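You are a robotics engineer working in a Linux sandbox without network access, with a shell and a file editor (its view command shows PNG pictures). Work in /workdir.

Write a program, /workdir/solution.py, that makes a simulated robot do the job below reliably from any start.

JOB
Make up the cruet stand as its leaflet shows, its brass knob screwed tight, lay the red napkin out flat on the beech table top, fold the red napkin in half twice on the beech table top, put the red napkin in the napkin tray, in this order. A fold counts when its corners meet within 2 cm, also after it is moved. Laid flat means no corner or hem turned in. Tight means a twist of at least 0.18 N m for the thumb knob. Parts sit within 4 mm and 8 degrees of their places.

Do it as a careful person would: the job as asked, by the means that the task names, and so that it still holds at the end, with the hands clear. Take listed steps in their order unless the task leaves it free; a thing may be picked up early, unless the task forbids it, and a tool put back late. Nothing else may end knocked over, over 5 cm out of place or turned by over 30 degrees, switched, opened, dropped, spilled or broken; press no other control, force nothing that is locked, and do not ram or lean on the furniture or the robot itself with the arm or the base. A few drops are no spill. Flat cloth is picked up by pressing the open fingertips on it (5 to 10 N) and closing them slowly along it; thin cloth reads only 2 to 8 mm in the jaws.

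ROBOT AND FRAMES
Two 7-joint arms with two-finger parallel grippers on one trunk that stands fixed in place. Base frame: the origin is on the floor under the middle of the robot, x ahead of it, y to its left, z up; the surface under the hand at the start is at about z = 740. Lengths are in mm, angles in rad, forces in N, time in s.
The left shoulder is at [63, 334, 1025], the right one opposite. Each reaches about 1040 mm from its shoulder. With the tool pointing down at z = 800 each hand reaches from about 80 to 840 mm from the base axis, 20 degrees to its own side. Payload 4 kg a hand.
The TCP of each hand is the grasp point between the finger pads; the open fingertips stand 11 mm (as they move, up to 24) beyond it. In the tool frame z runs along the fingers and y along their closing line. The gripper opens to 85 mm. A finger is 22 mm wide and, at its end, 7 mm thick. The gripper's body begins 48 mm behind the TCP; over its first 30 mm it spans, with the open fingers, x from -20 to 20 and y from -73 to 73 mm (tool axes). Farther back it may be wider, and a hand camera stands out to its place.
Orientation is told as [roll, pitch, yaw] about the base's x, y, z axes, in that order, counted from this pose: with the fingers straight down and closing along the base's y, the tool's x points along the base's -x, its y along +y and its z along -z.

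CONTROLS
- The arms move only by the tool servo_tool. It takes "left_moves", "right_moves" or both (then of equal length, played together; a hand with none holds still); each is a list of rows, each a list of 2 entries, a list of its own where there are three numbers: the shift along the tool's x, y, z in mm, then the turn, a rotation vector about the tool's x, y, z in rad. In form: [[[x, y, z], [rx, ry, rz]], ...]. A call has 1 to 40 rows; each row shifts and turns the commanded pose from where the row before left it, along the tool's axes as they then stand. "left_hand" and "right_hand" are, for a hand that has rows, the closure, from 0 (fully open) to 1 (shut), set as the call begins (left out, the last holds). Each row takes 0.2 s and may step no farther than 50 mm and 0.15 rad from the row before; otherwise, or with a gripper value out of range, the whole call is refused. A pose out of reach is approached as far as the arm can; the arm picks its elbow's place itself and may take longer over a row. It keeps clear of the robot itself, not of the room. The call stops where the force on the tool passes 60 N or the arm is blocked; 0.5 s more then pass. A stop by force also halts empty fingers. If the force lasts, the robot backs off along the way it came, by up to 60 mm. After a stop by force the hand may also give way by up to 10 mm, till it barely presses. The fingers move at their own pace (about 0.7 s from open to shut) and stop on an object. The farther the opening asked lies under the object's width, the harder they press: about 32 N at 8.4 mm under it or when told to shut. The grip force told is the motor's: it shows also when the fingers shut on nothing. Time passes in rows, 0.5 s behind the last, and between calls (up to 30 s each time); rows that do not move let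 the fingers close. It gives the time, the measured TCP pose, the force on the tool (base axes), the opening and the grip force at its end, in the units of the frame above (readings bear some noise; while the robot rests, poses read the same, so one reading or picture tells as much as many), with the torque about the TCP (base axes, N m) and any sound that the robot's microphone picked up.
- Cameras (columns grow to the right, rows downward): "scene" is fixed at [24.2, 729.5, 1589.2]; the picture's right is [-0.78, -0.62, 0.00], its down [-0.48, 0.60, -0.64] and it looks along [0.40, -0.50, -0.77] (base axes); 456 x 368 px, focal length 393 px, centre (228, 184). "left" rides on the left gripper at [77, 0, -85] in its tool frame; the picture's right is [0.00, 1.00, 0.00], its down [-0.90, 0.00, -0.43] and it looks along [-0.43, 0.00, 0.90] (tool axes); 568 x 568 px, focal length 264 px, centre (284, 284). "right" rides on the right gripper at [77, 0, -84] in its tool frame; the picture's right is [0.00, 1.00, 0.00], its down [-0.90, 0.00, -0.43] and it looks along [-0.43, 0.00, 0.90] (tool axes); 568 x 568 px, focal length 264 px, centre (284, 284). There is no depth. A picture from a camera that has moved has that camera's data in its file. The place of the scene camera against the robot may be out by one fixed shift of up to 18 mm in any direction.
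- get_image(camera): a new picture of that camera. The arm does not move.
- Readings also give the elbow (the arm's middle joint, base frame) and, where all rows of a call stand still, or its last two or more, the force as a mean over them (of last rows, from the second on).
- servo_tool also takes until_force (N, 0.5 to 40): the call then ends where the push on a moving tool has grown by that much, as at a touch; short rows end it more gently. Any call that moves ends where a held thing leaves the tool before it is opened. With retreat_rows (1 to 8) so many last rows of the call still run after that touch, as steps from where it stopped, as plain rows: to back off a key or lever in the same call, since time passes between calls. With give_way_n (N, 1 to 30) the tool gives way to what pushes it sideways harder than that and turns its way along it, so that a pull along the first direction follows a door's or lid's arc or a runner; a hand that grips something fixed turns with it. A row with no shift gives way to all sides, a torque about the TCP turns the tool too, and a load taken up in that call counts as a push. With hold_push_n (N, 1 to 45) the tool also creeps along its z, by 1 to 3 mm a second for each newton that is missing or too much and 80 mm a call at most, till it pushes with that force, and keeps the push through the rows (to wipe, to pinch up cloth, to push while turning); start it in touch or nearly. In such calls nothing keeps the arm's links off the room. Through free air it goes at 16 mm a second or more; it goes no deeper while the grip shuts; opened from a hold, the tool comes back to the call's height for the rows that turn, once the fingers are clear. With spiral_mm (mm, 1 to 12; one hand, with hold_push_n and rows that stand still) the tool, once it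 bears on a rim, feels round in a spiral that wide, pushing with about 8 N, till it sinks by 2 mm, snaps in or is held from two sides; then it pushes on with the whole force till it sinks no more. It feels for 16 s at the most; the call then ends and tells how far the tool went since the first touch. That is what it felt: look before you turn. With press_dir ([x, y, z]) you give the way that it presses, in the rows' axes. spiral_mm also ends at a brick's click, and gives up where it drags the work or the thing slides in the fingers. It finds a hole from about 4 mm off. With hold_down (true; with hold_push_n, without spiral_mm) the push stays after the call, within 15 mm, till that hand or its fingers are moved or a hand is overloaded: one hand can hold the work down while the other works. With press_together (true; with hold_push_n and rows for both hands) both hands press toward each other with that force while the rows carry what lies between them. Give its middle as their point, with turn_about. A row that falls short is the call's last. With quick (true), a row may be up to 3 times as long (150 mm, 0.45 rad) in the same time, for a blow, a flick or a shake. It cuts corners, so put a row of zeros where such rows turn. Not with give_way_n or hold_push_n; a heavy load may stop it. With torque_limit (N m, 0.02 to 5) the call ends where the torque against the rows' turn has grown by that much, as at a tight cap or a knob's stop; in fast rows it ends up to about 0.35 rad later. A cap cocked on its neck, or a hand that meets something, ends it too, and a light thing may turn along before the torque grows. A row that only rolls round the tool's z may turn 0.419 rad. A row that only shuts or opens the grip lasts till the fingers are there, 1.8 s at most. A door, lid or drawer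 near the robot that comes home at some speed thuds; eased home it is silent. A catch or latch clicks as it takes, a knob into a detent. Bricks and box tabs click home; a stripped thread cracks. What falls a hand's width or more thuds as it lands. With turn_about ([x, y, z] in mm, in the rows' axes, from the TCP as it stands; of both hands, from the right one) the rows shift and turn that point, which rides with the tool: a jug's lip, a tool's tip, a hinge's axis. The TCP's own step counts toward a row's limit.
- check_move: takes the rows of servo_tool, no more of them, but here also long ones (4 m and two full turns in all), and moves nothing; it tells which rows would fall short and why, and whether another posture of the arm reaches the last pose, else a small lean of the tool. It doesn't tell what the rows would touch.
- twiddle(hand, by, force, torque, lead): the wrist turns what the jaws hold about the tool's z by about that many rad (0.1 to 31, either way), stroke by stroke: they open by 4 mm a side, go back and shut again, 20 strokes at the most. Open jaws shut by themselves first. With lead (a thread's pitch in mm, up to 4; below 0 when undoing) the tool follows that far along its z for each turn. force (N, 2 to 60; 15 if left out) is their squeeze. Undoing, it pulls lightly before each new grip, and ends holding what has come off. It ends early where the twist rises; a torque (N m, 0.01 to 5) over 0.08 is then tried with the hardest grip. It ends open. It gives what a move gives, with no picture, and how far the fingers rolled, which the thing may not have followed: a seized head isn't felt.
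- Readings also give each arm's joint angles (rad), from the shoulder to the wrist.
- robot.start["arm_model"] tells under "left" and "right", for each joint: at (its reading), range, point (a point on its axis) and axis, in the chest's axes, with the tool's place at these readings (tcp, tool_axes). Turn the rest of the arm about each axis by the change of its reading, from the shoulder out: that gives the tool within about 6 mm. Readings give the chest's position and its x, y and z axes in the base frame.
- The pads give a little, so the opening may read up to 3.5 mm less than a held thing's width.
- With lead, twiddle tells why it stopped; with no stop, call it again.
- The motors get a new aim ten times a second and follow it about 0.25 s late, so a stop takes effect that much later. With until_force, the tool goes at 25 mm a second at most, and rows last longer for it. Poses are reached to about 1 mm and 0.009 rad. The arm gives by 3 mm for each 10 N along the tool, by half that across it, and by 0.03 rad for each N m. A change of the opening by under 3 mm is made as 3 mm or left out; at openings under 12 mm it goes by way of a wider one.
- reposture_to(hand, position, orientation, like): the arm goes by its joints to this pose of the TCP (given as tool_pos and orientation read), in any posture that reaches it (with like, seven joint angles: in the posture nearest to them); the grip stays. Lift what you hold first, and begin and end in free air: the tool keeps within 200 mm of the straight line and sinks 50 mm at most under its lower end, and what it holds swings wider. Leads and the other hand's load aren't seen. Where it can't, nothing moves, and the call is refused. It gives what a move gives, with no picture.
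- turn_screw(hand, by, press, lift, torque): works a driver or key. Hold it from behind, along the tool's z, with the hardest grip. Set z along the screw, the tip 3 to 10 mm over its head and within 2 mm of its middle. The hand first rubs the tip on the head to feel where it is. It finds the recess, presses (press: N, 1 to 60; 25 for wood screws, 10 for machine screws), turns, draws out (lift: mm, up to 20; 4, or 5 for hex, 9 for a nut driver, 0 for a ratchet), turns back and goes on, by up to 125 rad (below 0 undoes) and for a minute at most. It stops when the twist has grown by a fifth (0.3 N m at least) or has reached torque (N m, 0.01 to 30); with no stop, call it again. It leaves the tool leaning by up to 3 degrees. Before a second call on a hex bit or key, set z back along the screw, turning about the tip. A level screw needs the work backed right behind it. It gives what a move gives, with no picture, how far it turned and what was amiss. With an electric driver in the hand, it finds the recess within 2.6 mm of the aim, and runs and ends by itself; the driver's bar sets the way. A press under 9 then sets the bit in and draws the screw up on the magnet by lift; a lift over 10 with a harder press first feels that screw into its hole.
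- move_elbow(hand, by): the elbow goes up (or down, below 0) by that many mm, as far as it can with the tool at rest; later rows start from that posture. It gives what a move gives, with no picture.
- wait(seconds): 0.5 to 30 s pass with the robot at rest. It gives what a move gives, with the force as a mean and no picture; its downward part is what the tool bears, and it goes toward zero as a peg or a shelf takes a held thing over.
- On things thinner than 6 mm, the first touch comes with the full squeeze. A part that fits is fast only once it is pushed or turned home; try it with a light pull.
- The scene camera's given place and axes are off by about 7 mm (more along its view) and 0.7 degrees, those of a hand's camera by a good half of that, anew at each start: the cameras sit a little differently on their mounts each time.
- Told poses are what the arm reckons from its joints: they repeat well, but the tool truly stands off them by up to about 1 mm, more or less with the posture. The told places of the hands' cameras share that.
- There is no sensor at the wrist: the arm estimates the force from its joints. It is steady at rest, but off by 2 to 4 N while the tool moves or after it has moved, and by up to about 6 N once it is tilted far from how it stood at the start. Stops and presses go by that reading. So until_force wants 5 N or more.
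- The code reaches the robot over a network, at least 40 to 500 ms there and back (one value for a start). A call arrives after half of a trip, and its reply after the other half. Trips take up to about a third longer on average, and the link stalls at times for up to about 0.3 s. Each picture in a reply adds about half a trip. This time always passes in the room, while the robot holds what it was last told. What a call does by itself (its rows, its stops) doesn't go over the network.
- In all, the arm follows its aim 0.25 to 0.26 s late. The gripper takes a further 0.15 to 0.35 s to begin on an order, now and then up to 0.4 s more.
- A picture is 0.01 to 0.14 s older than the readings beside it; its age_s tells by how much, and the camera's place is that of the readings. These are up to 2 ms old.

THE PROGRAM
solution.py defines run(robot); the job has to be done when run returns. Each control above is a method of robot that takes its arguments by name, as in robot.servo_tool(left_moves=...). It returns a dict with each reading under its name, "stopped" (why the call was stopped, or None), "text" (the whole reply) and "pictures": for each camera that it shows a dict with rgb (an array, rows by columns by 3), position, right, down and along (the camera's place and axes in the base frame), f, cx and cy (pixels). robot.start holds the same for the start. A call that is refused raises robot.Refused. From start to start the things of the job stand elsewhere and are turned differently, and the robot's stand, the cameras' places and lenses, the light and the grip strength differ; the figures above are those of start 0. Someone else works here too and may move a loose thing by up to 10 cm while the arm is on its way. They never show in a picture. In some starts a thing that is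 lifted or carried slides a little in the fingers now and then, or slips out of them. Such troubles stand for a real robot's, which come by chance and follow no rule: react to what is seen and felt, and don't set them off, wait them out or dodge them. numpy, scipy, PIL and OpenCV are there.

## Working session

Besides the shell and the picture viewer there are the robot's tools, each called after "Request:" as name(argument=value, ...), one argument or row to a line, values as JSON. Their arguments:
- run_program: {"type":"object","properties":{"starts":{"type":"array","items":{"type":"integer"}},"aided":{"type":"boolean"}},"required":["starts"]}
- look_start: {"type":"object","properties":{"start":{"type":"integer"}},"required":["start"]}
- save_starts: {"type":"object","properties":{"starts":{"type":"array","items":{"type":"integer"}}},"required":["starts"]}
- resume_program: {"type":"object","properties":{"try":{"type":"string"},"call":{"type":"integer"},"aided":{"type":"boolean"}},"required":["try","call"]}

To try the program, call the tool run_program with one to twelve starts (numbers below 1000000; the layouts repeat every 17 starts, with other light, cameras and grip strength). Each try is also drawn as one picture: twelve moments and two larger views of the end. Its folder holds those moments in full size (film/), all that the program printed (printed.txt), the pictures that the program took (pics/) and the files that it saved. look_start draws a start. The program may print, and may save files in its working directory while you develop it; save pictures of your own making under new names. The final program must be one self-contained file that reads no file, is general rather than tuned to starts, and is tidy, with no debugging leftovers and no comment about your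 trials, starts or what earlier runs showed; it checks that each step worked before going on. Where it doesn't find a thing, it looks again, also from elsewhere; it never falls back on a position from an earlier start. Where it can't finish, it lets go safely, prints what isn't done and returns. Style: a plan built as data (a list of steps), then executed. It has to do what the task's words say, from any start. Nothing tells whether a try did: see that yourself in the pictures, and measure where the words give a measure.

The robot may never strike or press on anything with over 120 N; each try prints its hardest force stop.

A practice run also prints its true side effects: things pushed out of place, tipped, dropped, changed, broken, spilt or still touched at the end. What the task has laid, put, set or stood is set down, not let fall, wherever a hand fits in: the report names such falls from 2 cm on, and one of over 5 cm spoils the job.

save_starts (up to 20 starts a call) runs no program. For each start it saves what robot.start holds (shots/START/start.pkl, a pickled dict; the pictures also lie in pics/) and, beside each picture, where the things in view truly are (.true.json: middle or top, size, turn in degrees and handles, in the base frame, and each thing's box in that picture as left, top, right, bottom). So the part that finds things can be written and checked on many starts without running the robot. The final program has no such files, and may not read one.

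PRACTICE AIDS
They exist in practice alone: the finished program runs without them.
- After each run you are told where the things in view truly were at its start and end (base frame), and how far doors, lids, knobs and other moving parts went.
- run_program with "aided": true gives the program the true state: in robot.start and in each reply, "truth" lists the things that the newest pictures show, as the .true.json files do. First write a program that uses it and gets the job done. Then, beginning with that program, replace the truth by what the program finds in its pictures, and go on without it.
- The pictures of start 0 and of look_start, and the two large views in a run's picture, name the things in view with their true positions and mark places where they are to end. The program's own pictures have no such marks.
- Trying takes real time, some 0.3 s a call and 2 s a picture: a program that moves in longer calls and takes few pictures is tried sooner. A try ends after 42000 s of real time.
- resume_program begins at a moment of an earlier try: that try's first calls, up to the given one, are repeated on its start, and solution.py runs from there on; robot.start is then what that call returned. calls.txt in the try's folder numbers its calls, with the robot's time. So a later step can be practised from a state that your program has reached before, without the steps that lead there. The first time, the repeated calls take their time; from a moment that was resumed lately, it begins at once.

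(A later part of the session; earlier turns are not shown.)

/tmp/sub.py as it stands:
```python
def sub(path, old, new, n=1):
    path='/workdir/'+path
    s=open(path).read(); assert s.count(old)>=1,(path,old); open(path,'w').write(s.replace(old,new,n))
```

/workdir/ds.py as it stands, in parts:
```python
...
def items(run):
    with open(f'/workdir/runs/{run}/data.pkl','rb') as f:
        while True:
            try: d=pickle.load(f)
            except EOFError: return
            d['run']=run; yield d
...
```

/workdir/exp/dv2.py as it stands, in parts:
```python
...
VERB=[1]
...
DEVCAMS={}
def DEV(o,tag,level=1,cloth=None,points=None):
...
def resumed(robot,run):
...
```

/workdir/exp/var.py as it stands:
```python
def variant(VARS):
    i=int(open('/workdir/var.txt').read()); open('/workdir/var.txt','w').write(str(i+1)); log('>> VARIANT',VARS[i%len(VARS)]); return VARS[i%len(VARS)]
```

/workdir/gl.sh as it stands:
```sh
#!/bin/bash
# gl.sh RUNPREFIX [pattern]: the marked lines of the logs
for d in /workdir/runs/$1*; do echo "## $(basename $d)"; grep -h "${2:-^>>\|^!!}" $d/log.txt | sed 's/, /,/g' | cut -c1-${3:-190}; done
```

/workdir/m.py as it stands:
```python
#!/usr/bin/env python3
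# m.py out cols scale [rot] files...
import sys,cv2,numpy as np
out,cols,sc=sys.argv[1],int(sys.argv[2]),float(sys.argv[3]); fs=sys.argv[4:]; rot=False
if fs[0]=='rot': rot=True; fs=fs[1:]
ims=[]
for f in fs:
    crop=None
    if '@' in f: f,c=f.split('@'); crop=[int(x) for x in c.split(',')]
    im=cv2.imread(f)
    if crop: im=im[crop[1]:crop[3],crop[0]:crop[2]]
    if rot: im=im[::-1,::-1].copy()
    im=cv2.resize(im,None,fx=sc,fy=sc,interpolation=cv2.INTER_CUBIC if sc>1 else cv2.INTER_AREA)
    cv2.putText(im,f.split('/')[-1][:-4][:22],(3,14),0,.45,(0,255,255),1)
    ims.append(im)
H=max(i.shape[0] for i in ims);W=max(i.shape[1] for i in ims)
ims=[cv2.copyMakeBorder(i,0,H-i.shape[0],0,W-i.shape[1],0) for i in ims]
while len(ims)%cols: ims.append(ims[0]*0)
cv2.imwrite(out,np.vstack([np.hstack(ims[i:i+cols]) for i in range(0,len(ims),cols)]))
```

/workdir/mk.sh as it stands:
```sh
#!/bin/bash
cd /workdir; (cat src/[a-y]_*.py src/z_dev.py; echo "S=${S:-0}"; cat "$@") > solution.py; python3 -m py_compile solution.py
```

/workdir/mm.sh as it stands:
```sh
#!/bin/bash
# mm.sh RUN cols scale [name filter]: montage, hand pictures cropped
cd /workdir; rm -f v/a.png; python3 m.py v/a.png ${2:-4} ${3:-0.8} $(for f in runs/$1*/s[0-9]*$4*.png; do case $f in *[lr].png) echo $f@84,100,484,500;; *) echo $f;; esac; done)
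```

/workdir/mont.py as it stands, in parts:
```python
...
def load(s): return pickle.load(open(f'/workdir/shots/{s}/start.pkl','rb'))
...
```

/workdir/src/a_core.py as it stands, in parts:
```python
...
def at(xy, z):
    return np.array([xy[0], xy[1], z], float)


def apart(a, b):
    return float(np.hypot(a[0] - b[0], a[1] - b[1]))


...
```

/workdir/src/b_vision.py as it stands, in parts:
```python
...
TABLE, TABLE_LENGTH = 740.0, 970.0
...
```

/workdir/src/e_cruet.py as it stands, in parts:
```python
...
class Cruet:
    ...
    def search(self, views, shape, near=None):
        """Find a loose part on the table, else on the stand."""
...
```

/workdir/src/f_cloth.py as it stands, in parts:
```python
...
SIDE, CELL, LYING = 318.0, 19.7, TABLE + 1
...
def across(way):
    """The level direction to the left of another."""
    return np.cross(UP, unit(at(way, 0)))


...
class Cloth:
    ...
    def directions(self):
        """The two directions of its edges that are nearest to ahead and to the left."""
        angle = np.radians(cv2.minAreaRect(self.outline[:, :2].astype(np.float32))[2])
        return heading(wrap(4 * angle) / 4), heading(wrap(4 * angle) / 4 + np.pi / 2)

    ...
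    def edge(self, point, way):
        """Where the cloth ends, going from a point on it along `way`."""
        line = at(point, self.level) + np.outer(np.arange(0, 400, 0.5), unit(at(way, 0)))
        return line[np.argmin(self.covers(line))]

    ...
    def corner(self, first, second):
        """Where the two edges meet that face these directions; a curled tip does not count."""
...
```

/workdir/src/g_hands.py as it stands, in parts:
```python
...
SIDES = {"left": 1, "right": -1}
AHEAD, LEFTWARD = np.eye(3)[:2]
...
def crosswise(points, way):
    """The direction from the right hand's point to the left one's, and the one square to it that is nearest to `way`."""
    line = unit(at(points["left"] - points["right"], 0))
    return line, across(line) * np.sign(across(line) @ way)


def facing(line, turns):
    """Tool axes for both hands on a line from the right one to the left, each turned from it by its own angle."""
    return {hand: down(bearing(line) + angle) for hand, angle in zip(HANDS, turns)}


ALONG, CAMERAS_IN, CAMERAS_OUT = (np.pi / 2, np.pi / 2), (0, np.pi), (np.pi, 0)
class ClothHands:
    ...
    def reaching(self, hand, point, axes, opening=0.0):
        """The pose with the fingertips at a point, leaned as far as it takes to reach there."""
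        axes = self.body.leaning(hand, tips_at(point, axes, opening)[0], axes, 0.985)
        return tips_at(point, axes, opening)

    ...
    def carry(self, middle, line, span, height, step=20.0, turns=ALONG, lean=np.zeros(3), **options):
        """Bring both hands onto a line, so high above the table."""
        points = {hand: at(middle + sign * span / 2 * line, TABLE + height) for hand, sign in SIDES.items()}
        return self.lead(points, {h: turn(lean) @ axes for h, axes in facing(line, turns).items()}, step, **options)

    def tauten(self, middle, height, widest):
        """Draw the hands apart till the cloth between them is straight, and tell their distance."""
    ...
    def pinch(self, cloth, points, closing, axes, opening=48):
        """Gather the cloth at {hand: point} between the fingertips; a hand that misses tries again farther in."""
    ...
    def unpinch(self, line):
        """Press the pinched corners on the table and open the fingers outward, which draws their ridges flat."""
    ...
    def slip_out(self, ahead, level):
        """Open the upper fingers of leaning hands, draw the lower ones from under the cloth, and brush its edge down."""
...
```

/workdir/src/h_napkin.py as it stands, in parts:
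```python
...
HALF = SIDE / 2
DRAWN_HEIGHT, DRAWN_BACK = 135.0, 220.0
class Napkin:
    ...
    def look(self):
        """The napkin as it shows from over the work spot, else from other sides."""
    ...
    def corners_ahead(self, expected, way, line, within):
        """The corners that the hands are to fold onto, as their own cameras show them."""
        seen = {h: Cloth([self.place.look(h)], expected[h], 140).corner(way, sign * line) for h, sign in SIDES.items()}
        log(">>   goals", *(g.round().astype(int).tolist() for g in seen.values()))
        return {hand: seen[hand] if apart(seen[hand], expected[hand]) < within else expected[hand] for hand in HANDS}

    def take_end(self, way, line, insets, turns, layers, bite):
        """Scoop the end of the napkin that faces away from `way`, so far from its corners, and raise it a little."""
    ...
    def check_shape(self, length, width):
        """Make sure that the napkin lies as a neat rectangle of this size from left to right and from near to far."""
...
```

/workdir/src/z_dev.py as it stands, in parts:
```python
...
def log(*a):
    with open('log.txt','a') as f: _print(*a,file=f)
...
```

```bash
cd /workdir; cat > f2.py <<'E'
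import re,sys,glob,pickle,numpy as np
def recs(d):
    out={}
    with open(d+'/data.pkl','rb') as f:
        while True:
            try: r=pickle.load(f)
            except EOFError: break
            n=[t for t in (r['truth'] or []) if t['name']=='red napkin' and 'own_corners' in t]
            if n: out[r['n']]=np.array(n[0]['own_corners'])
    return out
I=lambda v:','.join(str(int(round(x))) for x in v)
if __name__=='__main__':
  for d in sorted(glob.glob(f'runs/{sys.argv[1]}*')):
    L=open(d+'/log.txt').read().split('\n'); R=None; order=None
    for l in L:
        m=re.match(r'>> +(\w+) +(?:call |#)(\d+)',l)
        if not m: continue
        tag,n=m[1],int(m[2])
        if tag=='strip':
            R=R or recs(d); k=re.findall(r' (\d)(\d) \[',l)
            order=[int(k[0][0]),int(k[0][1]),int(k[1][1]),int(k[1][0])] if len(k)==2 else None
            if order: print('##',d[5:])
        if tag=='look': order=None
        if order and tag in('strip','scooped','pulled','down','opened','packet','stowed'):
            C=R[max(i for i in R if i<=n)][order]; t=re.findall(r'\(\[(.*?)\], ([\d.]+)\)',l)
            tip=np.array(eval(t[0][0])) if t else None
            print(f'{tag:8s} A',I(C[0]),' B-A',I(C[1]-C[0]),' C-A',I(C[2]-C[0]),' D-A',I(C[3]-C[0]),' C-D',I(C[2]-C[3]),*([' D-tip',I(C[3]-tip),'w',t[0][1],t[1][1]] if t else []))
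E
python3 f2.py 124 | grep -v "^stowed" | head -60
```

```text
## 124_start11
strip    A 592,255,744  B-A -31,7,12  C-A -22,-298,2  D-A -59,-310,-3  C-D 37,12,5
scooped  A 593,254,744  B-A -31,6,12  C-A -36,-251,7  D-A -71,-306,-3  C-D 35,55,10  D-tip -23,-54,-1 w 2.0 2.8
pulled   A 610,65,744  B-A -29,10,11  C-A -59,-189,139  D-A -214,-174,8  C-D 155,-15,131  D-tip -143,13,-122 w 2.0 2.0
down     A 610,66,745  B-A -28,8,11  C-A -19,-21,21  D-A -189,-97,8  C-D 170,76,13  D-tip -157,-75,-5 w 2.0 2.0
opened   A 610,66,744  B-A -25,11,10  C-A -19,7,37  D-A -190,-100,4  C-D 171,107,33  D-tip -158,-75,-21 w 50.0 50.0
packet   A 610,67,743  B-A -13,13,6  C-A 3,17,3  D-A -191,-88,10  C-D 194,105,-7
scooped  A 600,79,744  B-A -17,11,7  C-A 0,17,2  D-A -154,-107,11  C-D 154,124,-9  D-tip 46,-448,-313 w 85.2 4.0
## 124_start15
strip    A 538,306,742  B-A 20,-9,11  C-A -52,-313,1  D-A 8,-312,0  C-D -60,-1,1
scooped  A 539,304,742  B-A 20,-7,12  C-A -66,-297,30  D-A 9,-269,-1  C-D -75,-28,31  D-tip 23,1,-3 w 2.3 2.6
pulled   A 569,107,742  B-A 19,-10,11  C-A -100,-214,161  D-A -23,-200,128  C-D -77,-14,33  D-tip 24,-1,-3 w 2.3 2.6
down     A 567,113,742  B-A 27,-9,0  C-A -134,-73,9  D-A 15,-39,14  C-D -149,-34,-5  D-tip 24,-4,-3 w 2.3 2.6
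opened   A 566,114,742  B-A 27,-8,0  C-A -133,-76,10  D-A 10,-25,32  C-D -143,-51,-22  D-tip 19,13,2 w 50.5 49.5
packet   A 566,114,742  B-A 27,-8,0  C-A -133,-76,10  D-A 20,3,6  C-D -153,-79,4
scooped  A 565,115,742  B-A 28,-7,-1  C-A -132,-76,9  D-A 25,-12,3  C-D -157,-64,6  D-tip 191,-317,-324 w 85.1 5.3
## 124_start2
strip    A 532,336,741  B-A 20,-6,10  C-A 28,-313,16  D-A 29,-307,0  C-D -1,-6,16
scooped  A 531,334,741  B-A 19,-5,9  C-A 11,-273,7  D-A 18,-272,7  C-D -7,-1,0  D-tip 10,1,5 w 2.3 12.5
pulled   A 575,125,741  B-A 29,-10,2  C-A -15,-209,138  D-A -8,-208,138  C-D -7,-1,0  D-tip 10,0,5 w 2.3 12.5
down     A 574,127,741  B-A 30,-8,1  C-A 6,-36,22  D-A 14,-37,21  C-D -8,1,1  D-tip 10,2,4 w 2.3 12.5
opened   A 574,127,741  B-A 30,-8,4  C-A 10,-31,26  D-A 14,-30,16  C-D -4,-1,10  D-tip 10,11,-12 w 50.5 50.5
packet   A 576,130,741  B-A 29,-10,1  C-A 18,-3,14  D-A 18,-7,6  C-D 0,4,8
scooped  A 581,124,741  B-A 27,-9,0  C-A 15,2,13  D-A 16,-4,5  C-D -1,6,8  D-tip 198,-300,-321 w 85.3 11.3
## 124_start39
strip    A 543,225,741  B-A -38,1,10  C-A -47,-311,10  D-A 3,-312,1  C-D -50,1,9
## 124_start39
strip    A 543,225,741  B-A -38,1,10  C-A -47,-311,10  D-A 3,-312,1  C-D -50,1,9
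scooped  A 543,225,741  B-A -36,-7,9  C-A -37,-274,13  D-A -1,-276,1  C-D -36,2,12  D-tip 23,-4,-1 w 5.2 11.1
## 124_start42
strip    A 610,207,741  B-A 17,-23,3  C-A -29,-306,11  D-A -7,-316,1  C-D -22,10,10
scooped  A 611,206,741  B-A 16,-20,4  C-A -27,-275,29  D-A -10,-277,15  C-D -17,2,14  D-tip 15,-4,12 w 6.6 2.3
pulled   A 597,41,741  B-A 11,-21,4  C-A -60,-194,164  D-A -42,-197,141  C-D -18,3,23  D-tip 16,-3,7 w 2.7 2.3
down     A 597,42,741  B-A 12,-18,6  C-A -28,-14,44  D-A -14,-29,24  C-D -14,15,20  D-tip 16,-1,7 w 2.7 2.3
opened   A 597,41,741  B-A 12,-17,6  C-A -73,0,24  D-A -26,-56,18  C-D -47,56,6  D-tip 5,-27,-11 w 49.5 50.3
packet   A 598,41,741  B-A 11,-18,6  C-A -24,34,2  D-A -7,16,4  C-D -17,18,-2
scooped  A 597,42,741  B-A 10,-16,6  C-A -27,30,2  D-A -5,6,3  C-D -22,24,-1  D-tip 191,-372,-326 w 85.0 3.9
## 124_start43
strip    A 545,196,741  B-A -18,4,9  C-A -2,-308,13  D-A -16,-305,2  C-D 14,-3,11
scooped  A 544,193,741  B-A -16,1,8  C-A -2,-263,10  D-A -25,-265,2  C-D 23,2,8  D-tip 2,0,0 w 2.9 2.9
pulled   A 563,137,741  B-A -17,-1,8  C-A 10,-202,143  D-A -13,-204,135  C-D 23,2,8  D-tip 2,0,1 w 2.9 2.9
down     A 559,145,741  B-A -15,0,7  C-A 13,-29,25  D-A -9,-37,19  C-D 22,8,6  D-tip 3,1,2 w 2.9 2.9
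opened   A 560,145,741  B-A -16,0,6  C-A 17,-32,27  D-A -9,-37,20  C-D 26,5,7  D-tip 2,4,-9 w 49.6 49.6
packet   A 561,145,741  B-A -15,1,1  C-A 18,12,6  D-A -13,1,19  C-D 31,11,-13
scooped  A 557,143,741  B-A -18,3,0  C-A 15,17,6  D-A -16,5,18  C-D 31,12,-12  D-tip 140,-272,-310 w 85.3 9.9
## 124_start46
strip    A 581,181,741  B-A -60,0,18  C-A -80,-307,13  D-A -46,-306,2  C-D -34,-1,11
scooped  A 581,180,742  B-A -60,-1,18  C-A -70,-270,16  D-A -48,-273,-1  C-D -22,3,17  D-tip 19,-3,-2 w 3.1 2.4
pulled   A 580,71,743  B-A -60,1,15  C-A -81,-204,147  D-A -59,-211,129  C-D -22,7,18  D-tip 18,-7,-3 w 3.1 2.4
down     A 581,72,743  B-A -65,8,2  C-A -31,-18,28  D-A -11,-32,13  C-D -20,14,15  D-tip 19,-6,-1 w 3.1 2.4
opened   A 581,72,743  B-A -65,8,-1  C-A -31,-9,27  D-A -10,-25,23  C-D -21,16,4  D-tip 19,3,-4 w 50.4 50.4
packet   A 581,72,741  B-A -65,9,1  C-A -20,12,0  D-A 1,2,6  C-D -21,10,-6
scooped  A 584,70,742  B-A -70,14,-1  C-A -21,14,-1  D-A 2,5,6  C-D -23,9,-7  D-tip 186,-344,-320 w 85.0 10.5
## 124_start47
strip    A 556,416,744  B-A -18,-2,0  C-A 13,-314,9  D-A 25,-307,4  C-D -12,-7,5
scooped  A 554,413,744  B-A -18,-2,1  C-A -19,-278,11  D-A 21,-275,29  C-D -40,-3,-18  D-tip 27,1,30 w 2.0 2.3
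```

```bash
cd /workdir
cat > exp/l1.py <<'E'
def fold_once(self,bite=44,tab=36,lean=0.5,low=16,level=4,inset=24):
    hands = self.hands
    start, line, span = self.take_end(*self.cloth.directions(), (inset, inset), CAMERAS_IN, 1, bite)
    drawn = at([max(self.place.table.front - 25, 325), self.cloth.middle[1]], LYING)
    hands.carry(start, line, span, 30, 25, CAMERAS_IN)
    hands.carry(drawn, LEFTWARD, span, DRAWN_HEIGHT, 15, CAMERAS_IN)
    DEV(self, "pulled", 2)
    goals = {hand: drawn + DRAWN_BACK * AHEAD + sign * HALF * LEFTWARD for hand, sign in SIDES.items()}
    for within, stops in ((50, ((155, 112, .5), (tab + 50, 72, .9))), (20, ((tab + 15, 40, 1), (tab, low, 1)))):
        goals = self.corners_ahead(goals, AHEAD, LEFTWARD, within)
        line, way = crosswise(goals, AHEAD)
        for back, height, l in stops:
            hands.carry(sum(goals.values()) / 2 - back * way, line, span, height, 15, CAMERAS_IN, across(way)*lean*l)
            DEV(self,'way',2)
    hands.slip_out(way, TABLE + level)
E
cat > /tmp/x.py <<'E'
VERB[0]=2
DEVCAMS.update(opened='lr')
def run(robot):
    v=variant([dict(),dict(bite=34,tab=34)])
    nk,b=resumed(robot,'094'); nk.look()
    fold_once(nk,**v); nk.check_shape(SIDE,HALF)
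E
echo 0 > var.txt; S=4 ./mk.sh exp/dv2.py exp/var.py exp/l1.py /tmp/x.py
```

```text
(no output)
```

Request:
resume_program(
  try="096_start4",
  call=429,
  aided=true,
)

```text
start 4: the program ran to its end; ended at 960 s after 55 calls; force stops 0; side effects: none; picture: runs/125_start4/film.png
truly, at the start (base frame, mm): cruet stand middle [565.0, 253.0, 803.0], turned -69.0 degrees; handle post middle [419.0, 491.0, 796.0], turned -93.0 degrees; salt shaker middle [400.0, 207.0, 778.0], turned 45.0 degrees; pepper shaker middle [279.0, 488.0, 778.0], turned 118.0 degrees; sesame oil cruet middle [468.0, 397.0, 784.0], turned -160.0 degrees; rice vinegar cruet middle [373.0, 306.0, 784.0], turned 91.0 degrees; thumb knob middle [346.0, 537.0, 756.0], turned 165.0 degrees; red napkin middle [661.0, -243.0, 770.0], its own corners [[610.0, -124.0, 759.0], [573.0, -307.0, 756.0], [730.0, -357.0, 757.0], [742.0, -178.0, 757.0]], 32% lying open; beech table top top [598.0, 50.0, 740.0], turned -90.0 degrees; napkin tray top [408.0, -270.0, 745.0], turned -90.0 degrees; linen basket middle [659.0, -244.0, 758.0], turned -95.0 degrees; peg board middle [389.0, 492.0, 755.0], turned -93.0 degrees; napkin tray middle [408.0, -270.0, 754.0], turned -90.0 degrees; leaflet middle [800.0, 292.0, 873.0], turned -86.0 degrees
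truly, at the end (base frame, mm): cruet stand middle [563.0, 441.0, 803.0], turned -69.0 degrees; handle post middle [562.0, 441.0, 810.0], turned -75.0 degrees; salt shaker middle [512.0, 462.0, 790.0], turned 30.0 degrees; pepper shaker middle [540.0, 390.0, 790.0], turned -159.0 degrees; sesame oil cruet middle [584.0, 491.0, 796.0], turned 87.0 degrees; rice vinegar cruet middle [614.0, 418.0, 796.0], turned -120.0 degrees; thumb knob middle [563.0, 441.0, 865.0], turned 165.0 degrees; red napkin middle [457.0, 53.0, 743.0], its own corners [[522.0, 211.0, 763.0], [523.0, -93.0, 768.0], [538.0, -96.0, 743.0], [517.0, 213.0, 741.0]], 51% lying open; beech table top top [598.0, 50.0, 740.0], turned -90.0 degrees; napkin tray top [408.0, -270.0, 745.0], turned -90.0 degrees; peg board middle [389.0, 492.0, 755.0], turned -92.0 degrees; leaflet middle [800.0, 292.0, 873.0], turned -86.0 degrees
```

Request:
resume_program(
  try="096_start4",
  call=429,
  aided=true,
)

```text
start 4: the program ran to its end; ended at 955 s after 52 calls; force stops 0; side effects: none; picture: runs/126_start4/film.png
truly, at the start (base frame, mm): cruet stand middle [565.0, 253.0, 803.0], turned -69.0 degrees; handle post middle [419.0, 491.0, 796.0], turned -93.0 degrees; salt shaker middle [400.0, 207.0, 778.0], turned 45.0 degrees; pepper shaker middle [279.0, 488.0, 778.0], turned 118.0 degrees; sesame oil cruet middle [468.0, 397.0, 784.0], turned -160.0 degrees; rice vinegar cruet middle [373.0, 306.0, 784.0], turned 91.0 degrees; thumb knob middle [346.0, 537.0, 756.0], turned 165.0 degrees; red napkin middle [661.0, -243.0, 770.0], its own corners [[610.0, -124.0, 759.0], [573.0, -307.0, 756.0], [730.0, -357.0, 757.0], [742.0, -178.0, 757.0]], 32% lying open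; beech table top top [598.0, 50.0, 740.0], turned -90.0 degrees; napkin tray top [408.0, -270.0, 745.0], turned -90.0 degrees; linen basket middle [659.0, -244.0, 758.0], turned -95.0 degrees; peg board middle [389.0, 492.0, 755.0], turned -93.0 degrees; napkin tray middle [408.0, -270.0, 754.0], turned -90.0 degrees; leaflet middle [800.0, 292.0, 873.0], turned -86.0 degrees
truly, at the end (base frame, mm): cruet stand middle [563.0, 441.0, 803.0], turned -69.0 degrees; handle post middle [562.0, 441.0, 810.0], turned -75.0 degrees; salt shaker middle [512.0, 462.0, 790.0], turned 30.0 degrees; pepper shaker middle [540.0, 390.0, 790.0], turned -159.0 degrees; sesame oil cruet middle [584.0, 491.0, 796.0], turned 87.0 degrees; rice vinegar cruet middle [614.0, 418.0, 796.0], turned -120.0 degrees; thumb knob middle [563.0, 441.0, 865.0], turned 165.0 degrees; red napkin middle [484.0, 47.0, 743.0], its own corners [[460.0, 204.0, 744.0], [538.0, -104.0, 743.0], [595.0, -85.0, 743.0], [530.0, 211.0, 741.0]], 51% lying open; beech table top top [598.0, 50.0, 740.0], turned -90.0 degrees; napkin tray top [408.0, -270.0, 745.0], turned -90.0 degrees; peg board middle [389.0, 492.0, 755.0], turned -92.0 degrees; leaflet middle [800.0, 292.0, 873.0], turned -86.0 degrees
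```

```bash
cd /workdir; ./gl.sh "12[56]" | grep -v same | sed 's/ tips//; s/>>  *//; s/,74[01]\]/]/g'; ./mm.sh "12[56]" 6 0.7
```

```text
## 125_start4
VARIANT {}
scooped  #24 [[352,232,746],[362,-72,744],[625,-87,744],[620,218]] [([356,212,745],10.7),([362,-60,746],2.0)]
pulled   #27 [[324,226,877],[325,-79,874],[521,-96,744],[520,206]] [([325,206,875],10.7),([325,-67,876],2.0)]
goals [525,214] [524,-91]
way      #31 [[371,218,853],[369,-86,851],[522,-97,742],[518,205]] [([369,198,851],10.7),([369,-74,852],2.0)]
way      #33 [[439,213,810],[437,-87,810],[522,-97,742],[518,205]] [([439,197,812],2.3),([438,-75,811],2.0)]
goals [514,213] [523,-96]
way      #37 30 [518,205] [-56,4,37] 21 [522,-97,742] [-51,6,36] [([463,193,780],2.3),([471,-79,779],2.0)]
way      #39 30 [518,205] [-42,4,15] 21 [523,-98,742] [-37,7,13] [([478,193,756],2.9),([487,-79,756],2.0)]
opened   #45 30 [518,205] [-37,-13,40] 21 [525,-97,744] [-44,10,17] [([475,193,768],49.9),([484,-80,767],49.9)]
strip call 55 t 960.0 open 0.51 area 0.475 30 [517,213] [5,-2,22] 21 [538,-96,743] [-15,3,25]
size [329. 160.] 0.95
## 126_start4
VARIANT {'bite': 34,'tab': 34}
scooped  #21 [[344,227],[353,-81,742],[629,-84,743],[619,221]] [([345,212,746],2.0),([352,-59,745],2.0)]
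pulled   #24 [[325,220,871],[325,-87,872],[542,-97,743],[538,204]] [([325,204,876],2.0),([325,-66,875],2.0)]
goals [544,212] [545,-92]
way      #28 [[388,210,848],[389,-98,849],[542,-98,742],[537,204]] [([389,195,852],2.0),([390,-76,851],2.0)]
way      #30 [[458,211,809],[460,-98,809],[542,-98,742],[537,204]] [([460,195,813],2.0),([461,-77,812],2.0)]
goals [533,211] [542,-97]
way      #34 30 [537,204] [-55,3,36] 21 [543,-99,742] [-51,-3,35] [([484,191,780],2.0),([493,-81,780],2.0)]
way      #36 30 [537,204] [-40,3,13] 21 [548,-97,744] [-42,-4,8] [([500,192,757],2.0),([508,-80,755],2.0)]
opened   #42 30 [537,204] [-69,6,7] 21 [548,-97,744] [-64,-8,1] [([498,192,769],49.9),([506,-80,767],49.9)]
strip call 52 t 955.3 open 0.51 area 0.477 30 [530,211] [-70,-7,3] 12 [538,-104,743] [57,19,0]
size [332. 160.] 0.95
```

View /workdir/v/a.png

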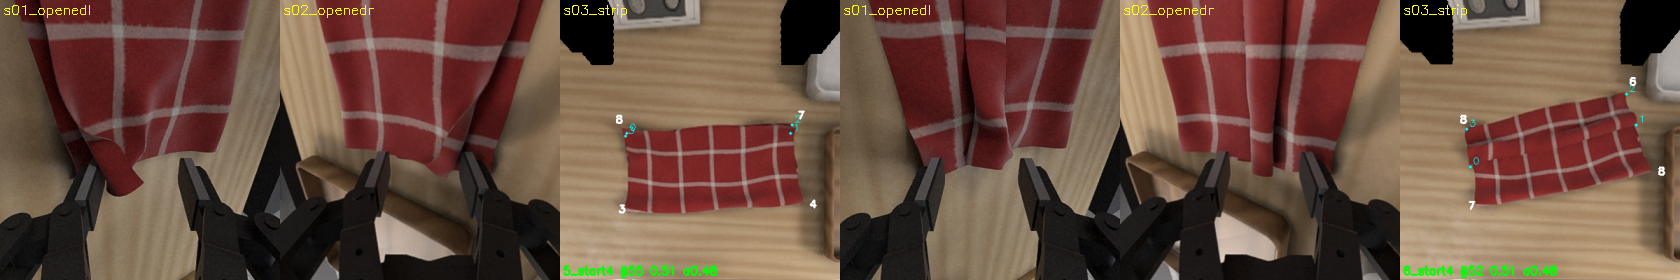

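```bash
cd /workdir; cat > /tmp/c.py <<'E'
import re,glob,numpy as np,sys
I=lambda v:','.join(str(int(round(x))) for x in v)
for d in sorted(glob.glob('runs/124*')+glob.glob('runs/108*')):
    L=[l for l in open(d+'/log.txt') if l.startswith('>>')]
    for i,l in enumerate(L):
        if ' laid ' in l and i+2<len(L) and 'look' in L[i+2] and '[[' in L[i+2] and '[[' in l:
            op=float(re.search(r'open ([\d.]+)',L[i+2])[1])
            if op<0.88: continue
            C0=np.array(eval(re.search(r'\[\[.*?\]\]',l)[0])); C=np.array(eval(re.search(r'\[\[.*?\]\]',L[i+2])[0]))
            T=[np.array(eval(t)) for t in re.findall(r'\((\[.*?\]),',l)]
            k=[np.argmin(np.linalg.norm(C-t,axis=1)) for t in T]; w=np.sign(T[0][0]-C[:,0].mean()); f=[j for j in range(4) if j not in k]
            f.sort(key=lambda j:-C[j][1])
            print(d[5:].replace('_start',' '),op,'w',int(w),'span',int(T[0][1]-T[1][1]),'held',*[f'c{j}:'+I((C0[j]-t)[:2]*[w,s])+'>'+I((C[j]-t+[0,0,t[2]-741])*[w,s,1]) for j,t,s in zip(k,T,(1,-1))],'free',*[f'c{j}:'+I((C[j]-C[h])*[-w,s,0]+[0,0,C[j][2]-741]) for j,h,s in zip(f,k,(1,-1))])
E
python3 /tmp/c.py
```

```text
108 0 0.92 w 1 span 205 held c3:-8,-3>-10,30,3 c2:18,16>26,45,0 free c0:270,31,8 c1:300,-11,7
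108 0 0.91 w -1 span 208 held c1:7,13>6,51,0 c2:14,12>12,54,0 free c0:297,-1,7 c3:279,-22,0
108 0 0.91 w -1 span 206 held c0:-7,9>-2,61,3 c1:1,22>10,20,0 free c3:271,-46,0 c2:292,56,0
108 0 0.97 w 1 span 207 held c3:-15,0>-20,31,1 c2:9,11>12,46,0 free c0:278,38,1 c1:313,-16,5
108 0 0.95 w -1 span 213 held c0:3,22>22,29,9 c1:14,12>16,45,1 free c3:290,-4,0 c2:313,3,0
108 0 0.95 w -1 span 220 held c1:11,14>11,48,2 c2:15,13>12,50,0 free c0:301,10,7 c3:288,-41,0
108 0 0.93 w -1 span 223 held c1:13,14>15,47,4 c2:11,-8>14,-8,0 free c0:303,9,7 c3:280,23,0
108 1 0.97 w 1 span 220 held c3:13,13>13,47,1 c2:13,13>13,47,0 free c0:309,15,4 c1:306,-15,0
108 14 0.89 w -1 span 207 held c2:0,0>14,34,0 c1:-9,12>-7,12,0 free c3:307,-3,0 c0:282,65,4
108 14 0.97 w 1 span 224 held c3:11,12>15,46,0 c0:11,14>16,49,0 free c2:290,21,0 c1:309,-35,17
108 3 0.97 w 1 span 208 held c0:19,12>18,60,0 c3:13,13>21,44,0 free c1:314,-32,4 c2:310,28,2
108 3 1.0 w -1 span 221 held c1:13,15>14,49,3 c2:15,12>17,45,0 free c0:320,9,0 c3:318,-13,0
108 5 0.9 w 1 span 223 held c0:12,8>14,61,0 c3:0,6>17,24,5 free c1:242,-65,0 c2:301,33,0
108 5 0.95 w 1 span 222 held c3:11,14>14,43,4 c2:13,13>13,46,0 free c0:308,24,0 c1:274,-63,0
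108 6 0.95 w 1 span 206 held c3:5,15>7,50,0 c2:10,11>19,41,0 free c0:291,22,0 c1:300,-8,1
108 6 0.98 w -1 span 219 held c0:17,15>23,43,0 c1:12,12>12,54,2 free c3:301,-12,0 c2:313,-9,0
108 6 0.99 w -1 span 222 held c0:12,10>14,50,0 c1:13,12>15,44,2 free c3:300,-23,0 c2:313,4,0
108 6 0.97 w -1 span 222 held c0:9,-9>22,17,0 c1:12,13>13,48,2 free c3:296,18,0 c2:315,-9,0
108 6 0.97 w 1 span 216 held c0:16,15>24,38,2 c1:-19,25>16,55,0 free c3:297,-3,14 c2:306,-5,0
108 7 0.96 w 1 span 220 held c1:16,14>14,50,0 c0:22,8>29,40,6 free c2:315,-24,2 c3:301,10,17
108 7 0.97 w -1 span 223 held c1:15,15>19,36,0 c2:11,12>11,57,3 free c0:313,19,5 c3:300,-25,15
108 8 0.93 w 1 span 205 held c3:0,26>19,59,0 c2:16,13>13,43,0 free c0:295,26,0 c1:311,-30,0
124 11 0.9 w 1 span 220 held c0:18,10>27,30,1 c3:34,7>38,43,0 free c1:289,-15,0 c2:310,25,1
124 11 0.93 w -1 span 205 held c1:-2,-11>-1,25,0 c2:14,14>21,35,2 free c0:289,42,1 c3:300,2,0
124 11 0.97 w 1 span 207 held c0:23,13>22,63,3 c3:14,14>17,45,0 free c1:303,-39,0 c2:310,5,4
124 15 0.88 w 1 span 171 held c3:29,12>31,44,0 c2:25,11>23,74,0 free c0:275,35,0 c1:271,-10,0
124 15 0.98 w 1 span 222 held c3:11,12>10,46,0 c2:6,11>11,44,0 free c0:312,16,1 c1:311,-14,0
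124 2 0.94 w 1 span 205 held c3:-15,10>-11,34,-1 c2:18,1>33,31,1 free c0:282,21,10 c1:302,14,0
124 2 0.95 w -1 span 218 held c0:15,15>19,54,1 c1:12,12>20,34,1 free c3:300,-12,0 c2:314,4,2
124 34 0.91 w 1 span 253 held c0:3,1>36,40,0 c3:29,4>51,-17,0 free c1:268,-39,0 c2:308,45,6
124 34 0.93 w -1 span 229 held c1:5,-8>2,2,2 c2:25,14>14,38,8 free c0:271,69,0 c3:280,-46,0
124 34 0.92 w -1 span 221 held c0:30,14>35,23,1 c1:26,-10>20,2,0 free c3:300,-37,0 c2:273,85,0
124 39 0.95 w 1 span 220 held c3:29,15>31,50,0 c2:19,21>33,43,1 free c0:314,12,0 c1:301,-16,0
124 39 0.97 w -1 span 224 held c0:14,11>17,48,0 c1:12,13>16,43,1 free c3:309,-11,0 c2:314,10,1
124 42 0.96 w 1 span 208 held c1:12,12>15,48,0 c0:14,14>13,62,0 free c2:315,10,0 c3:308,-29,0
124 43 0.96 w -1 span 222 held c1:15,12>18,46,0 c2:13,10>18,46,0 free c0:305,13,0 c3:298,-25,9
124 46 0.93 w 1 span 224 held c3:15,-12>13,-15,0 c2:12,11>12,44,0 free c0:298,76,6 c1:305,-18,1
124 46 0.96 w -1 span 218 held c0:8,-8>13,-8,0 c1:20,12>21,49,0 free c3:298,44,7 c2:316,8,0
124 46 0.99 w -1 span 222 held c1:6,12>12,45,0 c2:14,12>14,47,0 free c0:309,6,2 c3:315,-9,2
124 47 0.88 w 1 span 223 held c3:13,14>17,45,0 c2:36,-5>57,36,0 free c0:307,-36,0 c1:280,8,2
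124 47 0.93 w -1 span 223 held c0:32,16>42,25,13 c1:13,13>14,47,1 free c3:285,5,20 c2:314,-20,0
124 47 0.96 w 1 span 223 held c2:17,12>19,61,0 c1:20,0>23,15,2 free c3:291,-33,21 c0:313,32,3
124 47 0.99 w 1 span 220 held c1:23,14>28,44,1 c0:14,16>12,53,1 free c2:311,29,0 c3:296,-48,21
124 47 0.98 w -1 span 222 held c1:11,14>15,44,1 c2:11,14>11,50,1 free c0:316,12,3 c3:299,-25,16
```

```bash
cd /workdir
cat > exp/l2.py <<'E'
def fold_s(self,tab=13,top=135):
    hands, cloth = self.hands, self.cloth
    ahead, left = cloth.directions()
    corners = {hand: cloth.corner(ahead, sign * left) for hand, sign in SIDES.items()}
    line, outward = crosswise(corners, ahead)
    points = {h: cloth.edge(corners[h] - 35 * sign * line - 25 * outward, outward) - 10 * outward for h, sign in SIDES.items()}
    axes = {h: hands.reaching(h, points[h], r, 48)[1] for h, r in facing(line, ALONG).items()}
    hands.pinch(cloth, points, line, axes); DEV(self,'pinched',2)
    hands.carry(sum(points.values()) / 2, line, apart(*points.values()), 110, 25)
    hands.carry(self.spot, LEFTWARD, apart(*points.values())-20, 335, 30)
    span = hands.tauten(self.spot, 335, 270)
    drawn = at([max(self.place.table.front - 25, 325), self.spot[1]], LYING)
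    for along, height in ((360, 323), (335, 268), (225, 170), (150, top), (0, top)):
        hands.carry(drawn + along * AHEAD, LEFTWARD, span, height)
    DEV(self, "pulled", 2)
    goals = {hand: drawn + (DRAWN_BACK+20) * AHEAD + sign * HALF * LEFTWARD for hand, sign in SIDES.items()}
    for within, stops in ((70, ((155, 125), (tab + 55, 72))), (20, ((tab + 22, 32), (tab, 12)))):
        goals = self.corners_ahead(goals, AHEAD, LEFTWARD, within)
        line, way = crosswise(goals, AHEAD)
        for back, height in stops:
            hands.carry(sum(goals.values()) / 2 - back * way, line, span, height, 15)
            DEV(self,'way',2)
    hands.unpinch(line)
E
cat > /tmp/x.py <<'E'
VERB[0]=2
DEVCAMS.update(pulled='lr',laid='lr')
def run(robot):
    nk,b=resumed(robot,'094'); nk.look()
    fold_s(nk); nk.check_shape(SIDE,HALF)
E
S=4 ./mk.sh exp/dv2.py exp/l2.py /tmp/x.py
```

```text
(no output)
```

Request:
resume_program(
  try="096_start4",
  call=429,
  aided=true,
)

```text
start 4: the program ran to its end; ended at 970 s after 54 calls; force stops 0; side effects: none; picture: runs/127_start4/film.png
truly, at the start (base frame, mm): cruet stand middle [565.0, 253.0, 803.0], turned -69.0 degrees; handle post middle [419.0, 491.0, 796.0], turned -93.0 degrees; salt shaker middle [400.0, 207.0, 778.0], turned 45.0 degrees; pepper shaker middle [279.0, 488.0, 778.0], turned 118.0 degrees; sesame oil cruet middle [468.0, 397.0, 784.0], turned -160.0 degrees; rice vinegar cruet middle [373.0, 306.0, 784.0], turned 91.0 degrees; thumb knob middle [346.0, 537.0, 756.0], turned 165.0 degrees; red napkin middle [661.0, -243.0, 770.0], its own corners [[610.0, -124.0, 759.0], [573.0, -307.0, 756.0], [730.0, -357.0, 757.0], [742.0, -178.0, 757.0]], 32% lying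 open; beech table top top [598.0, 50.0, 740.0], turned -90.0 degrees; napkin tray top [408.0, -270.0, 745.0], turned -90.0 degrees; linen basket middle [659.0, -244.0, 758.0], turned -95.0 degrees; peg board middle [389.0, 492.0, 755.0], turned -93.0 degrees; napkin tray middle [408.0, -270.0, 754.0], turned -90.0 degrees; leaflet middle [800.0, 292.0, 873.0], turned -86.0 degrees
truly, at the end (base frame, mm): cruet stand middle [563.0, 441.0, 803.0], turned -69.0 degrees; handle post middle [562.0, 441.0, 810.0], turned -75.0 degrees; salt shaker middle [512.0, 462.0, 790.0], turned 30.0 degrees; pepper shaker middle [540.0, 390.0, 790.0], turned -159.0 degrees; sesame oil cruet middle [584.0, 491.0, 796.0], turned 87.0 degrees; rice vinegar cruet middle [614.0, 418.0, 796.0], turned -120.0 degrees; thumb knob middle [563.0, 441.0, 865.0], turned 165.0 degrees; red napkin middle [435.0, 78.0, 746.0], its own corners [[462.0, 264.0, 741.0], [490.0, -55.0, 741.0], [518.0, -36.0, 741.0], [474.0, 210.0, 741.0]], 48% lying open; beech table top top [598.0, 50.0, 740.0], turned -90.0 degrees; napkin tray top [408.0, -270.0, 745.0], turned -90.0 degrees; peg board middle [389.0, 492.0, 755.0], turned -92.0 degrees; leaflet middle [800.0, 292.0, 873.0], turned -86.0 degrees
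```

```bash
cd /workdir; ./gl.sh "127" | grep -v same | sed 's/ tips//; s/>>  *//; s/,74[01]\]/]/g'; python3 m.py v/a.png 5 0.6 runs/127*/s0*.png
```

```text
## 127_start4
pinched  #16 [[311,224],[333,-89],[627,-55],[619,205]] [([613,189,742],2.0),([624,-39,742],1.7)]
taut230  #21 [[450,228,797],[444,-81,812],[477,-45,1059],[486,188,1059]] [([480,190,1075],2.0),([480,-41,1076],1.7)]
pulled   #28 [[494,229],[468,-85,743],[322,-41,859],[330,188,860]] [([324,189,876],2.0),([325,-37,876],1.7)]
goals [498,231] [471,-86]
way      #32 [[481,232],[468,-85,742],[401,-69,848],[364,149,849]] [([358,150,865],2.0),([403,-68,865],1.7)]
way      #34 [[481,232],[468,-85,742],[484,-42,797],[449,166,796]] [([442,168,812],2.0),([488,-49,811],1.7)]
goals [485,236] [465,-85]
way      #38 03 [481,232] [-10,-58,15] 12 [470,-85] [44,49,15] [([464,175,772],2.0),([518,-41,772],1.7)]
way      #40 [[481,232],[472,-85],[531,-37],[481,178]] [([486,181,752],2.0),([539,-35,751],1.7)]
laid     #42 [[481,232],[472,-85],[531,-37],[481,178]] [([486,181,752],2.0),([539,-35,751],1.7)]
unpinched #47 03 [462,264] [12,-54,0] 12 [490,-55] [28,18,0] [([479,206,742],51.9),([545,-60,742],52.8)]
strip call 54 t 969.5 open 0.48 area 0.442 03 [462,264] [12,-54,0] 12 [490,-55] [28,19,0]
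size [342. 164.] 0.88
```

View /workdir/v/a.png

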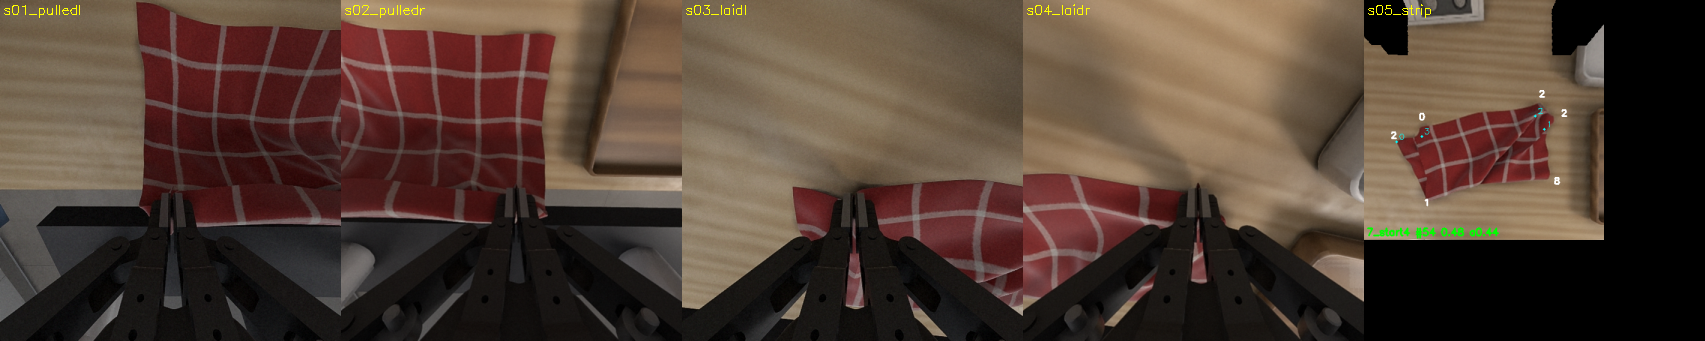

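```bash
cd /workdir; python3 - <<'E'
exec(open('/tmp/sub.py').read())
sub('exp/l2.py',"max(self.place.table.front - 25, 325)","max(self.place.table.front + 35, 385)")
sub('exp/l2.py',"((360, 323), (335, 268), (225, 170), (150, top), (0, top))","((310, 323), (285, 268), (175, 170), (100, top), (0, top))")
sub('exp/l2.py',"(DRAWN_BACK+20) * AHEAD","160 * AHEAD")
sub('exp/l2.py',"((70, ((155, 125), (tab + 55, 72)))","((70, ((115, 115), (tab + 55, 72)))")
E
S=4 ./mk.sh exp/dv2.py exp/l2.py /tmp/x.py
```

```text
(no output)
```

Request:
resume_program(
  try="096_start4",
  call=429,
  aided=true,
)

```text
start 4: the program ran to its end; ended at 969 s after 53 calls; force stops 0; side effects: none; picture: runs/128_start4/film.png
truly, at the start (base frame, mm): cruet stand middle [565.0, 253.0, 803.0], turned -69.0 degrees; handle post middle [419.0, 491.0, 796.0], turned -93.0 degrees; salt shaker middle [400.0, 207.0, 778.0], turned 45.0 degrees; pepper shaker middle [279.0, 488.0, 778.0], turned 118.0 degrees; sesame oil cruet middle [468.0, 397.0, 784.0], turned -160.0 degrees; rice vinegar cruet middle [373.0, 306.0, 784.0], turned 91.0 degrees; thumb knob middle [346.0, 537.0, 756.0], turned 165.0 degrees; red napkin middle [661.0, -243.0, 770.0], its own corners [[610.0, -124.0, 759.0], [573.0, -307.0, 756.0], [730.0, -357.0, 757.0], [742.0, -178.0, 757.0]], 32% lying open; beech table top top [598.0, 50.0, 740.0], turned -90.0 degrees; napkin tray top [408.0, -270.0, 745.0], turned -90.0 degrees; linen basket middle [659.0, -244.0, 758.0], turned -95.0 degrees; peg board middle [389.0, 492.0, 755.0], turned -93.0 degrees; napkin tray middle [408.0, -270.0, 754.0], turned -90.0 degrees; leaflet middle [800.0, 292.0, 873.0], turned -86.0 degrees
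truly, at the end (base frame, mm): cruet stand middle [563.0, 441.0, 803.0], turned -69.0 degrees; handle post middle [562.0, 441.0, 810.0], turned -75.0 degrees; salt shaker middle [512.0, 462.0, 790.0], turned 30.0 degrees; pepper shaker middle [540.0, 390.0, 790.0], turned -159.0 degrees; sesame oil cruet middle [584.0, 491.0, 796.0], turned 87.0 degrees; rice vinegar cruet middle [614.0, 418.0, 796.0], turned -120.0 degrees; thumb knob middle [563.0, 441.0, 865.0], turned 165.0 degrees; red napkin middle [472.0, 82.0, 743.0], its own corners [[564.0, 233.0, 742.0], [533.0, -81.0, 742.0], [528.0, -74.0, 745.0], [543.0, 220.0, 742.0]], 49% lying open; beech table top top [598.0, 50.0, 740.0], turned -90.0 degrees; napkin tray top [408.0, -270.0, 745.0], turned -90.0 degrees; peg board middle [389.0, 492.0, 755.0], turned -92.0 degrees; leaflet middle [800.0, 292.0, 873.0], turned -86.0 degrees
```

```bash
cd /workdir; ./gl.sh "128" | grep -v same | sed 's/ tips//; s/>>  *//; s/,74[01]\]/]/g'; python3 m.py v/a.png 5 0.6 runs/128*/s0*.png
```

```text
## 128_start4
pinched  #15 [[307,227],[333,-87],[623,-53],[620,206]] [([613,191,742],2.0),([624,-38,743],2.0)]
taut231  #20 [[463,234,799],[466,-71,803],[479,-55,1071],[485,189,1058]] [([480,191,1074],2.0),([480,-40,1077],2.0)]
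pulled   #27 [[555,232],[537,-80,743],[383,-50,867],[391,183,859]] [([385,185,875],2.0),([385,-35,874],2.0)]
goals [560,236] [539,-79]
way      #31 [[561,232],[534,-79,743],[425,-40,848],[448,193,839]] [([443,195,855],2.0),([428,-25,854],2.0)]
way      #33 [[561,232],[534,-79,743],[472,-43,806],[495,190,796]] [([489,192,812],2.0),([475,-28,812],2.0)]
goals [564,236] [535,-78]
way      #37 03 [561,232] [-30,-43,15] 12 [534,-79,743] [-33,36,23] [([525,192,772],2.0),([504,-28,772],2.0)]
way      #39 03 [563,232,742] [-22,-44,0] 12 [534,-79,743] [-10,35,2] [([547,190,752],2.0),([527,-30,752],2.0)]
laid     #41 03 [563,232,742] [-22,-45,0] 12 [534,-79,743] [-10,35,2] [([547,190,752],2.0),([527,-30,752],2.0)]
unpinched #46 30 [542,219,742] [21,13,1] 12 [532,-81,743] [-8,7,5] [([549,217,743],52.8),([525,-57,742],51.9)]
strip call 53 t 968.6 open 0.49 area 0.45 03 [564,233,742] [-21,-13,0] 12 [533,-81,742] [-5,7,3]
size [328. 156.] 0.9
```

View /workdir/v/a.png

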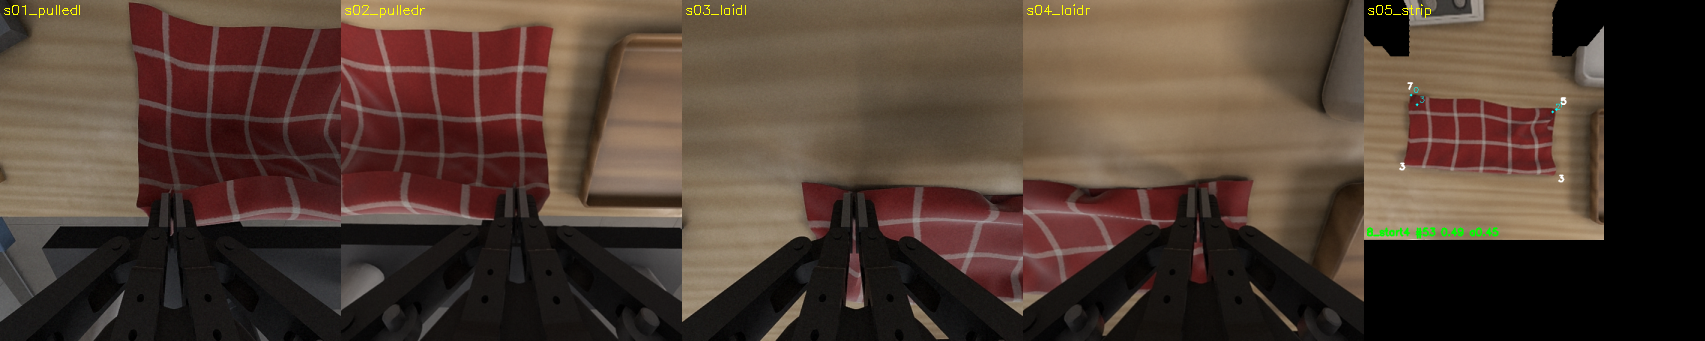

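```bash
cd /workdir
python3 - <<'E'
exec(open('/tmp/sub.py').read())
sub('exp/l2.py',"((310, 323), (285, 268), (175, 170), (100, top), (0, top))","((325, 292), (245, 255), (150, 170), (85, top), (0, top))")
sub('exp/l2.py',"((70, ((115, 115), (tab + 55, 72))), (20, ((tab + 22, 32), (tab, 12))))","((70, ((115, 115, 0), (tab + 55, 72, 0))), (20, ((tab + 12, 36, 0), (tab - over, 24, 4), (tab, 9, -4))))")
sub('exp/l2.py',"for back, height in stops","for back, height, wider in stops")
sub('exp/l2.py',"line, span, height, 15)","line, span + wider, height, 15)")
sub('exp/l2.py',"top=135","top=135,over=12")
E
S=4 ./mk.sh exp/dv2.py exp/l2.py /tmp/x.py
```

```text
(no output)
```

Request:
resume_program(
  try="096_start4",
  call=429,
  aided=true,
)

```text
start 4: the program ran to its end; ended at 969 s after 55 calls; force stops 0; side effects: none; picture: runs/129_start4/film.png
truly, at the start (base frame, mm): cruet stand middle [565.0, 253.0, 803.0], turned -69.0 degrees; handle post middle [419.0, 491.0, 796.0], turned -93.0 degrees; salt shaker middle [400.0, 207.0, 778.0], turned 45.0 degrees; pepper shaker middle [279.0, 488.0, 778.0], turned 118.0 degrees; sesame oil cruet middle [468.0, 397.0, 784.0], turned -160.0 degrees; rice vinegar cruet middle [373.0, 306.0, 784.0], turned 91.0 degrees; thumb knob middle [346.0, 537.0, 756.0], turned 165.0 degrees; red napkin middle [661.0, -243.0, 770.0], its own corners [[610.0, -124.0, 759.0], [573.0, -307.0, 756.0], [730.0, -357.0, 757.0], [742.0, -178.0, 757.0]], 32% lying open; beech table top top [598.0, 50.0, 740.0], turned -90.0 degrees; napkin tray top [408.0, -270.0, 745.0], turned -90.0 degrees; linen basket middle [659.0, -244.0, 758.0], turned -95.0 degrees; peg board middle [389.0, 492.0, 755.0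], turned -93.0 degrees; napkin tray middle [408.0, -270.0, 754.0], turned -90.0 degrees; leaflet middle [800.0, 292.0, 873.0], turned -86.0 degrees
truly, at the end (base frame, mm): cruet stand middle [563.0, 441.0, 803.0], turned -69.0 degrees; handle post middle [562.0, 441.0, 810.0], turned -75.0 degrees; salt shaker middle [512.0, 462.0, 790.0], turned 30.0 degrees; pepper shaker middle [540.0, 390.0, 790.0], turned -159.0 degrees; sesame oil cruet middle [584.0, 491.0, 796.0], turned 87.0 degrees; rice vinegar cruet middle [614.0, 418.0, 796.0], turned -120.0 degrees; thumb knob middle [563.0, 441.0, 865.0], turned 165.0 degrees; red napkin middle [475.0, 70.0, 743.0], its own corners [[565.0, 225.0, 741.0], [529.0, -93.0, 742.0], [534.0, -33.0, 741.0], [562.0, 224.0, 742.0]], 49% lying open; beech table top top [598.0, 50.0, 740.0], turned -90.0 degrees; napkin tray top [408.0, -270.0, 745.0], turned -90.0 degrees; peg board middle [389.0, 492.0, 755.0], turned -92.0 degrees; leaflet middle [800.0, 292.0, 873.0], turned -86.0 degrees
```

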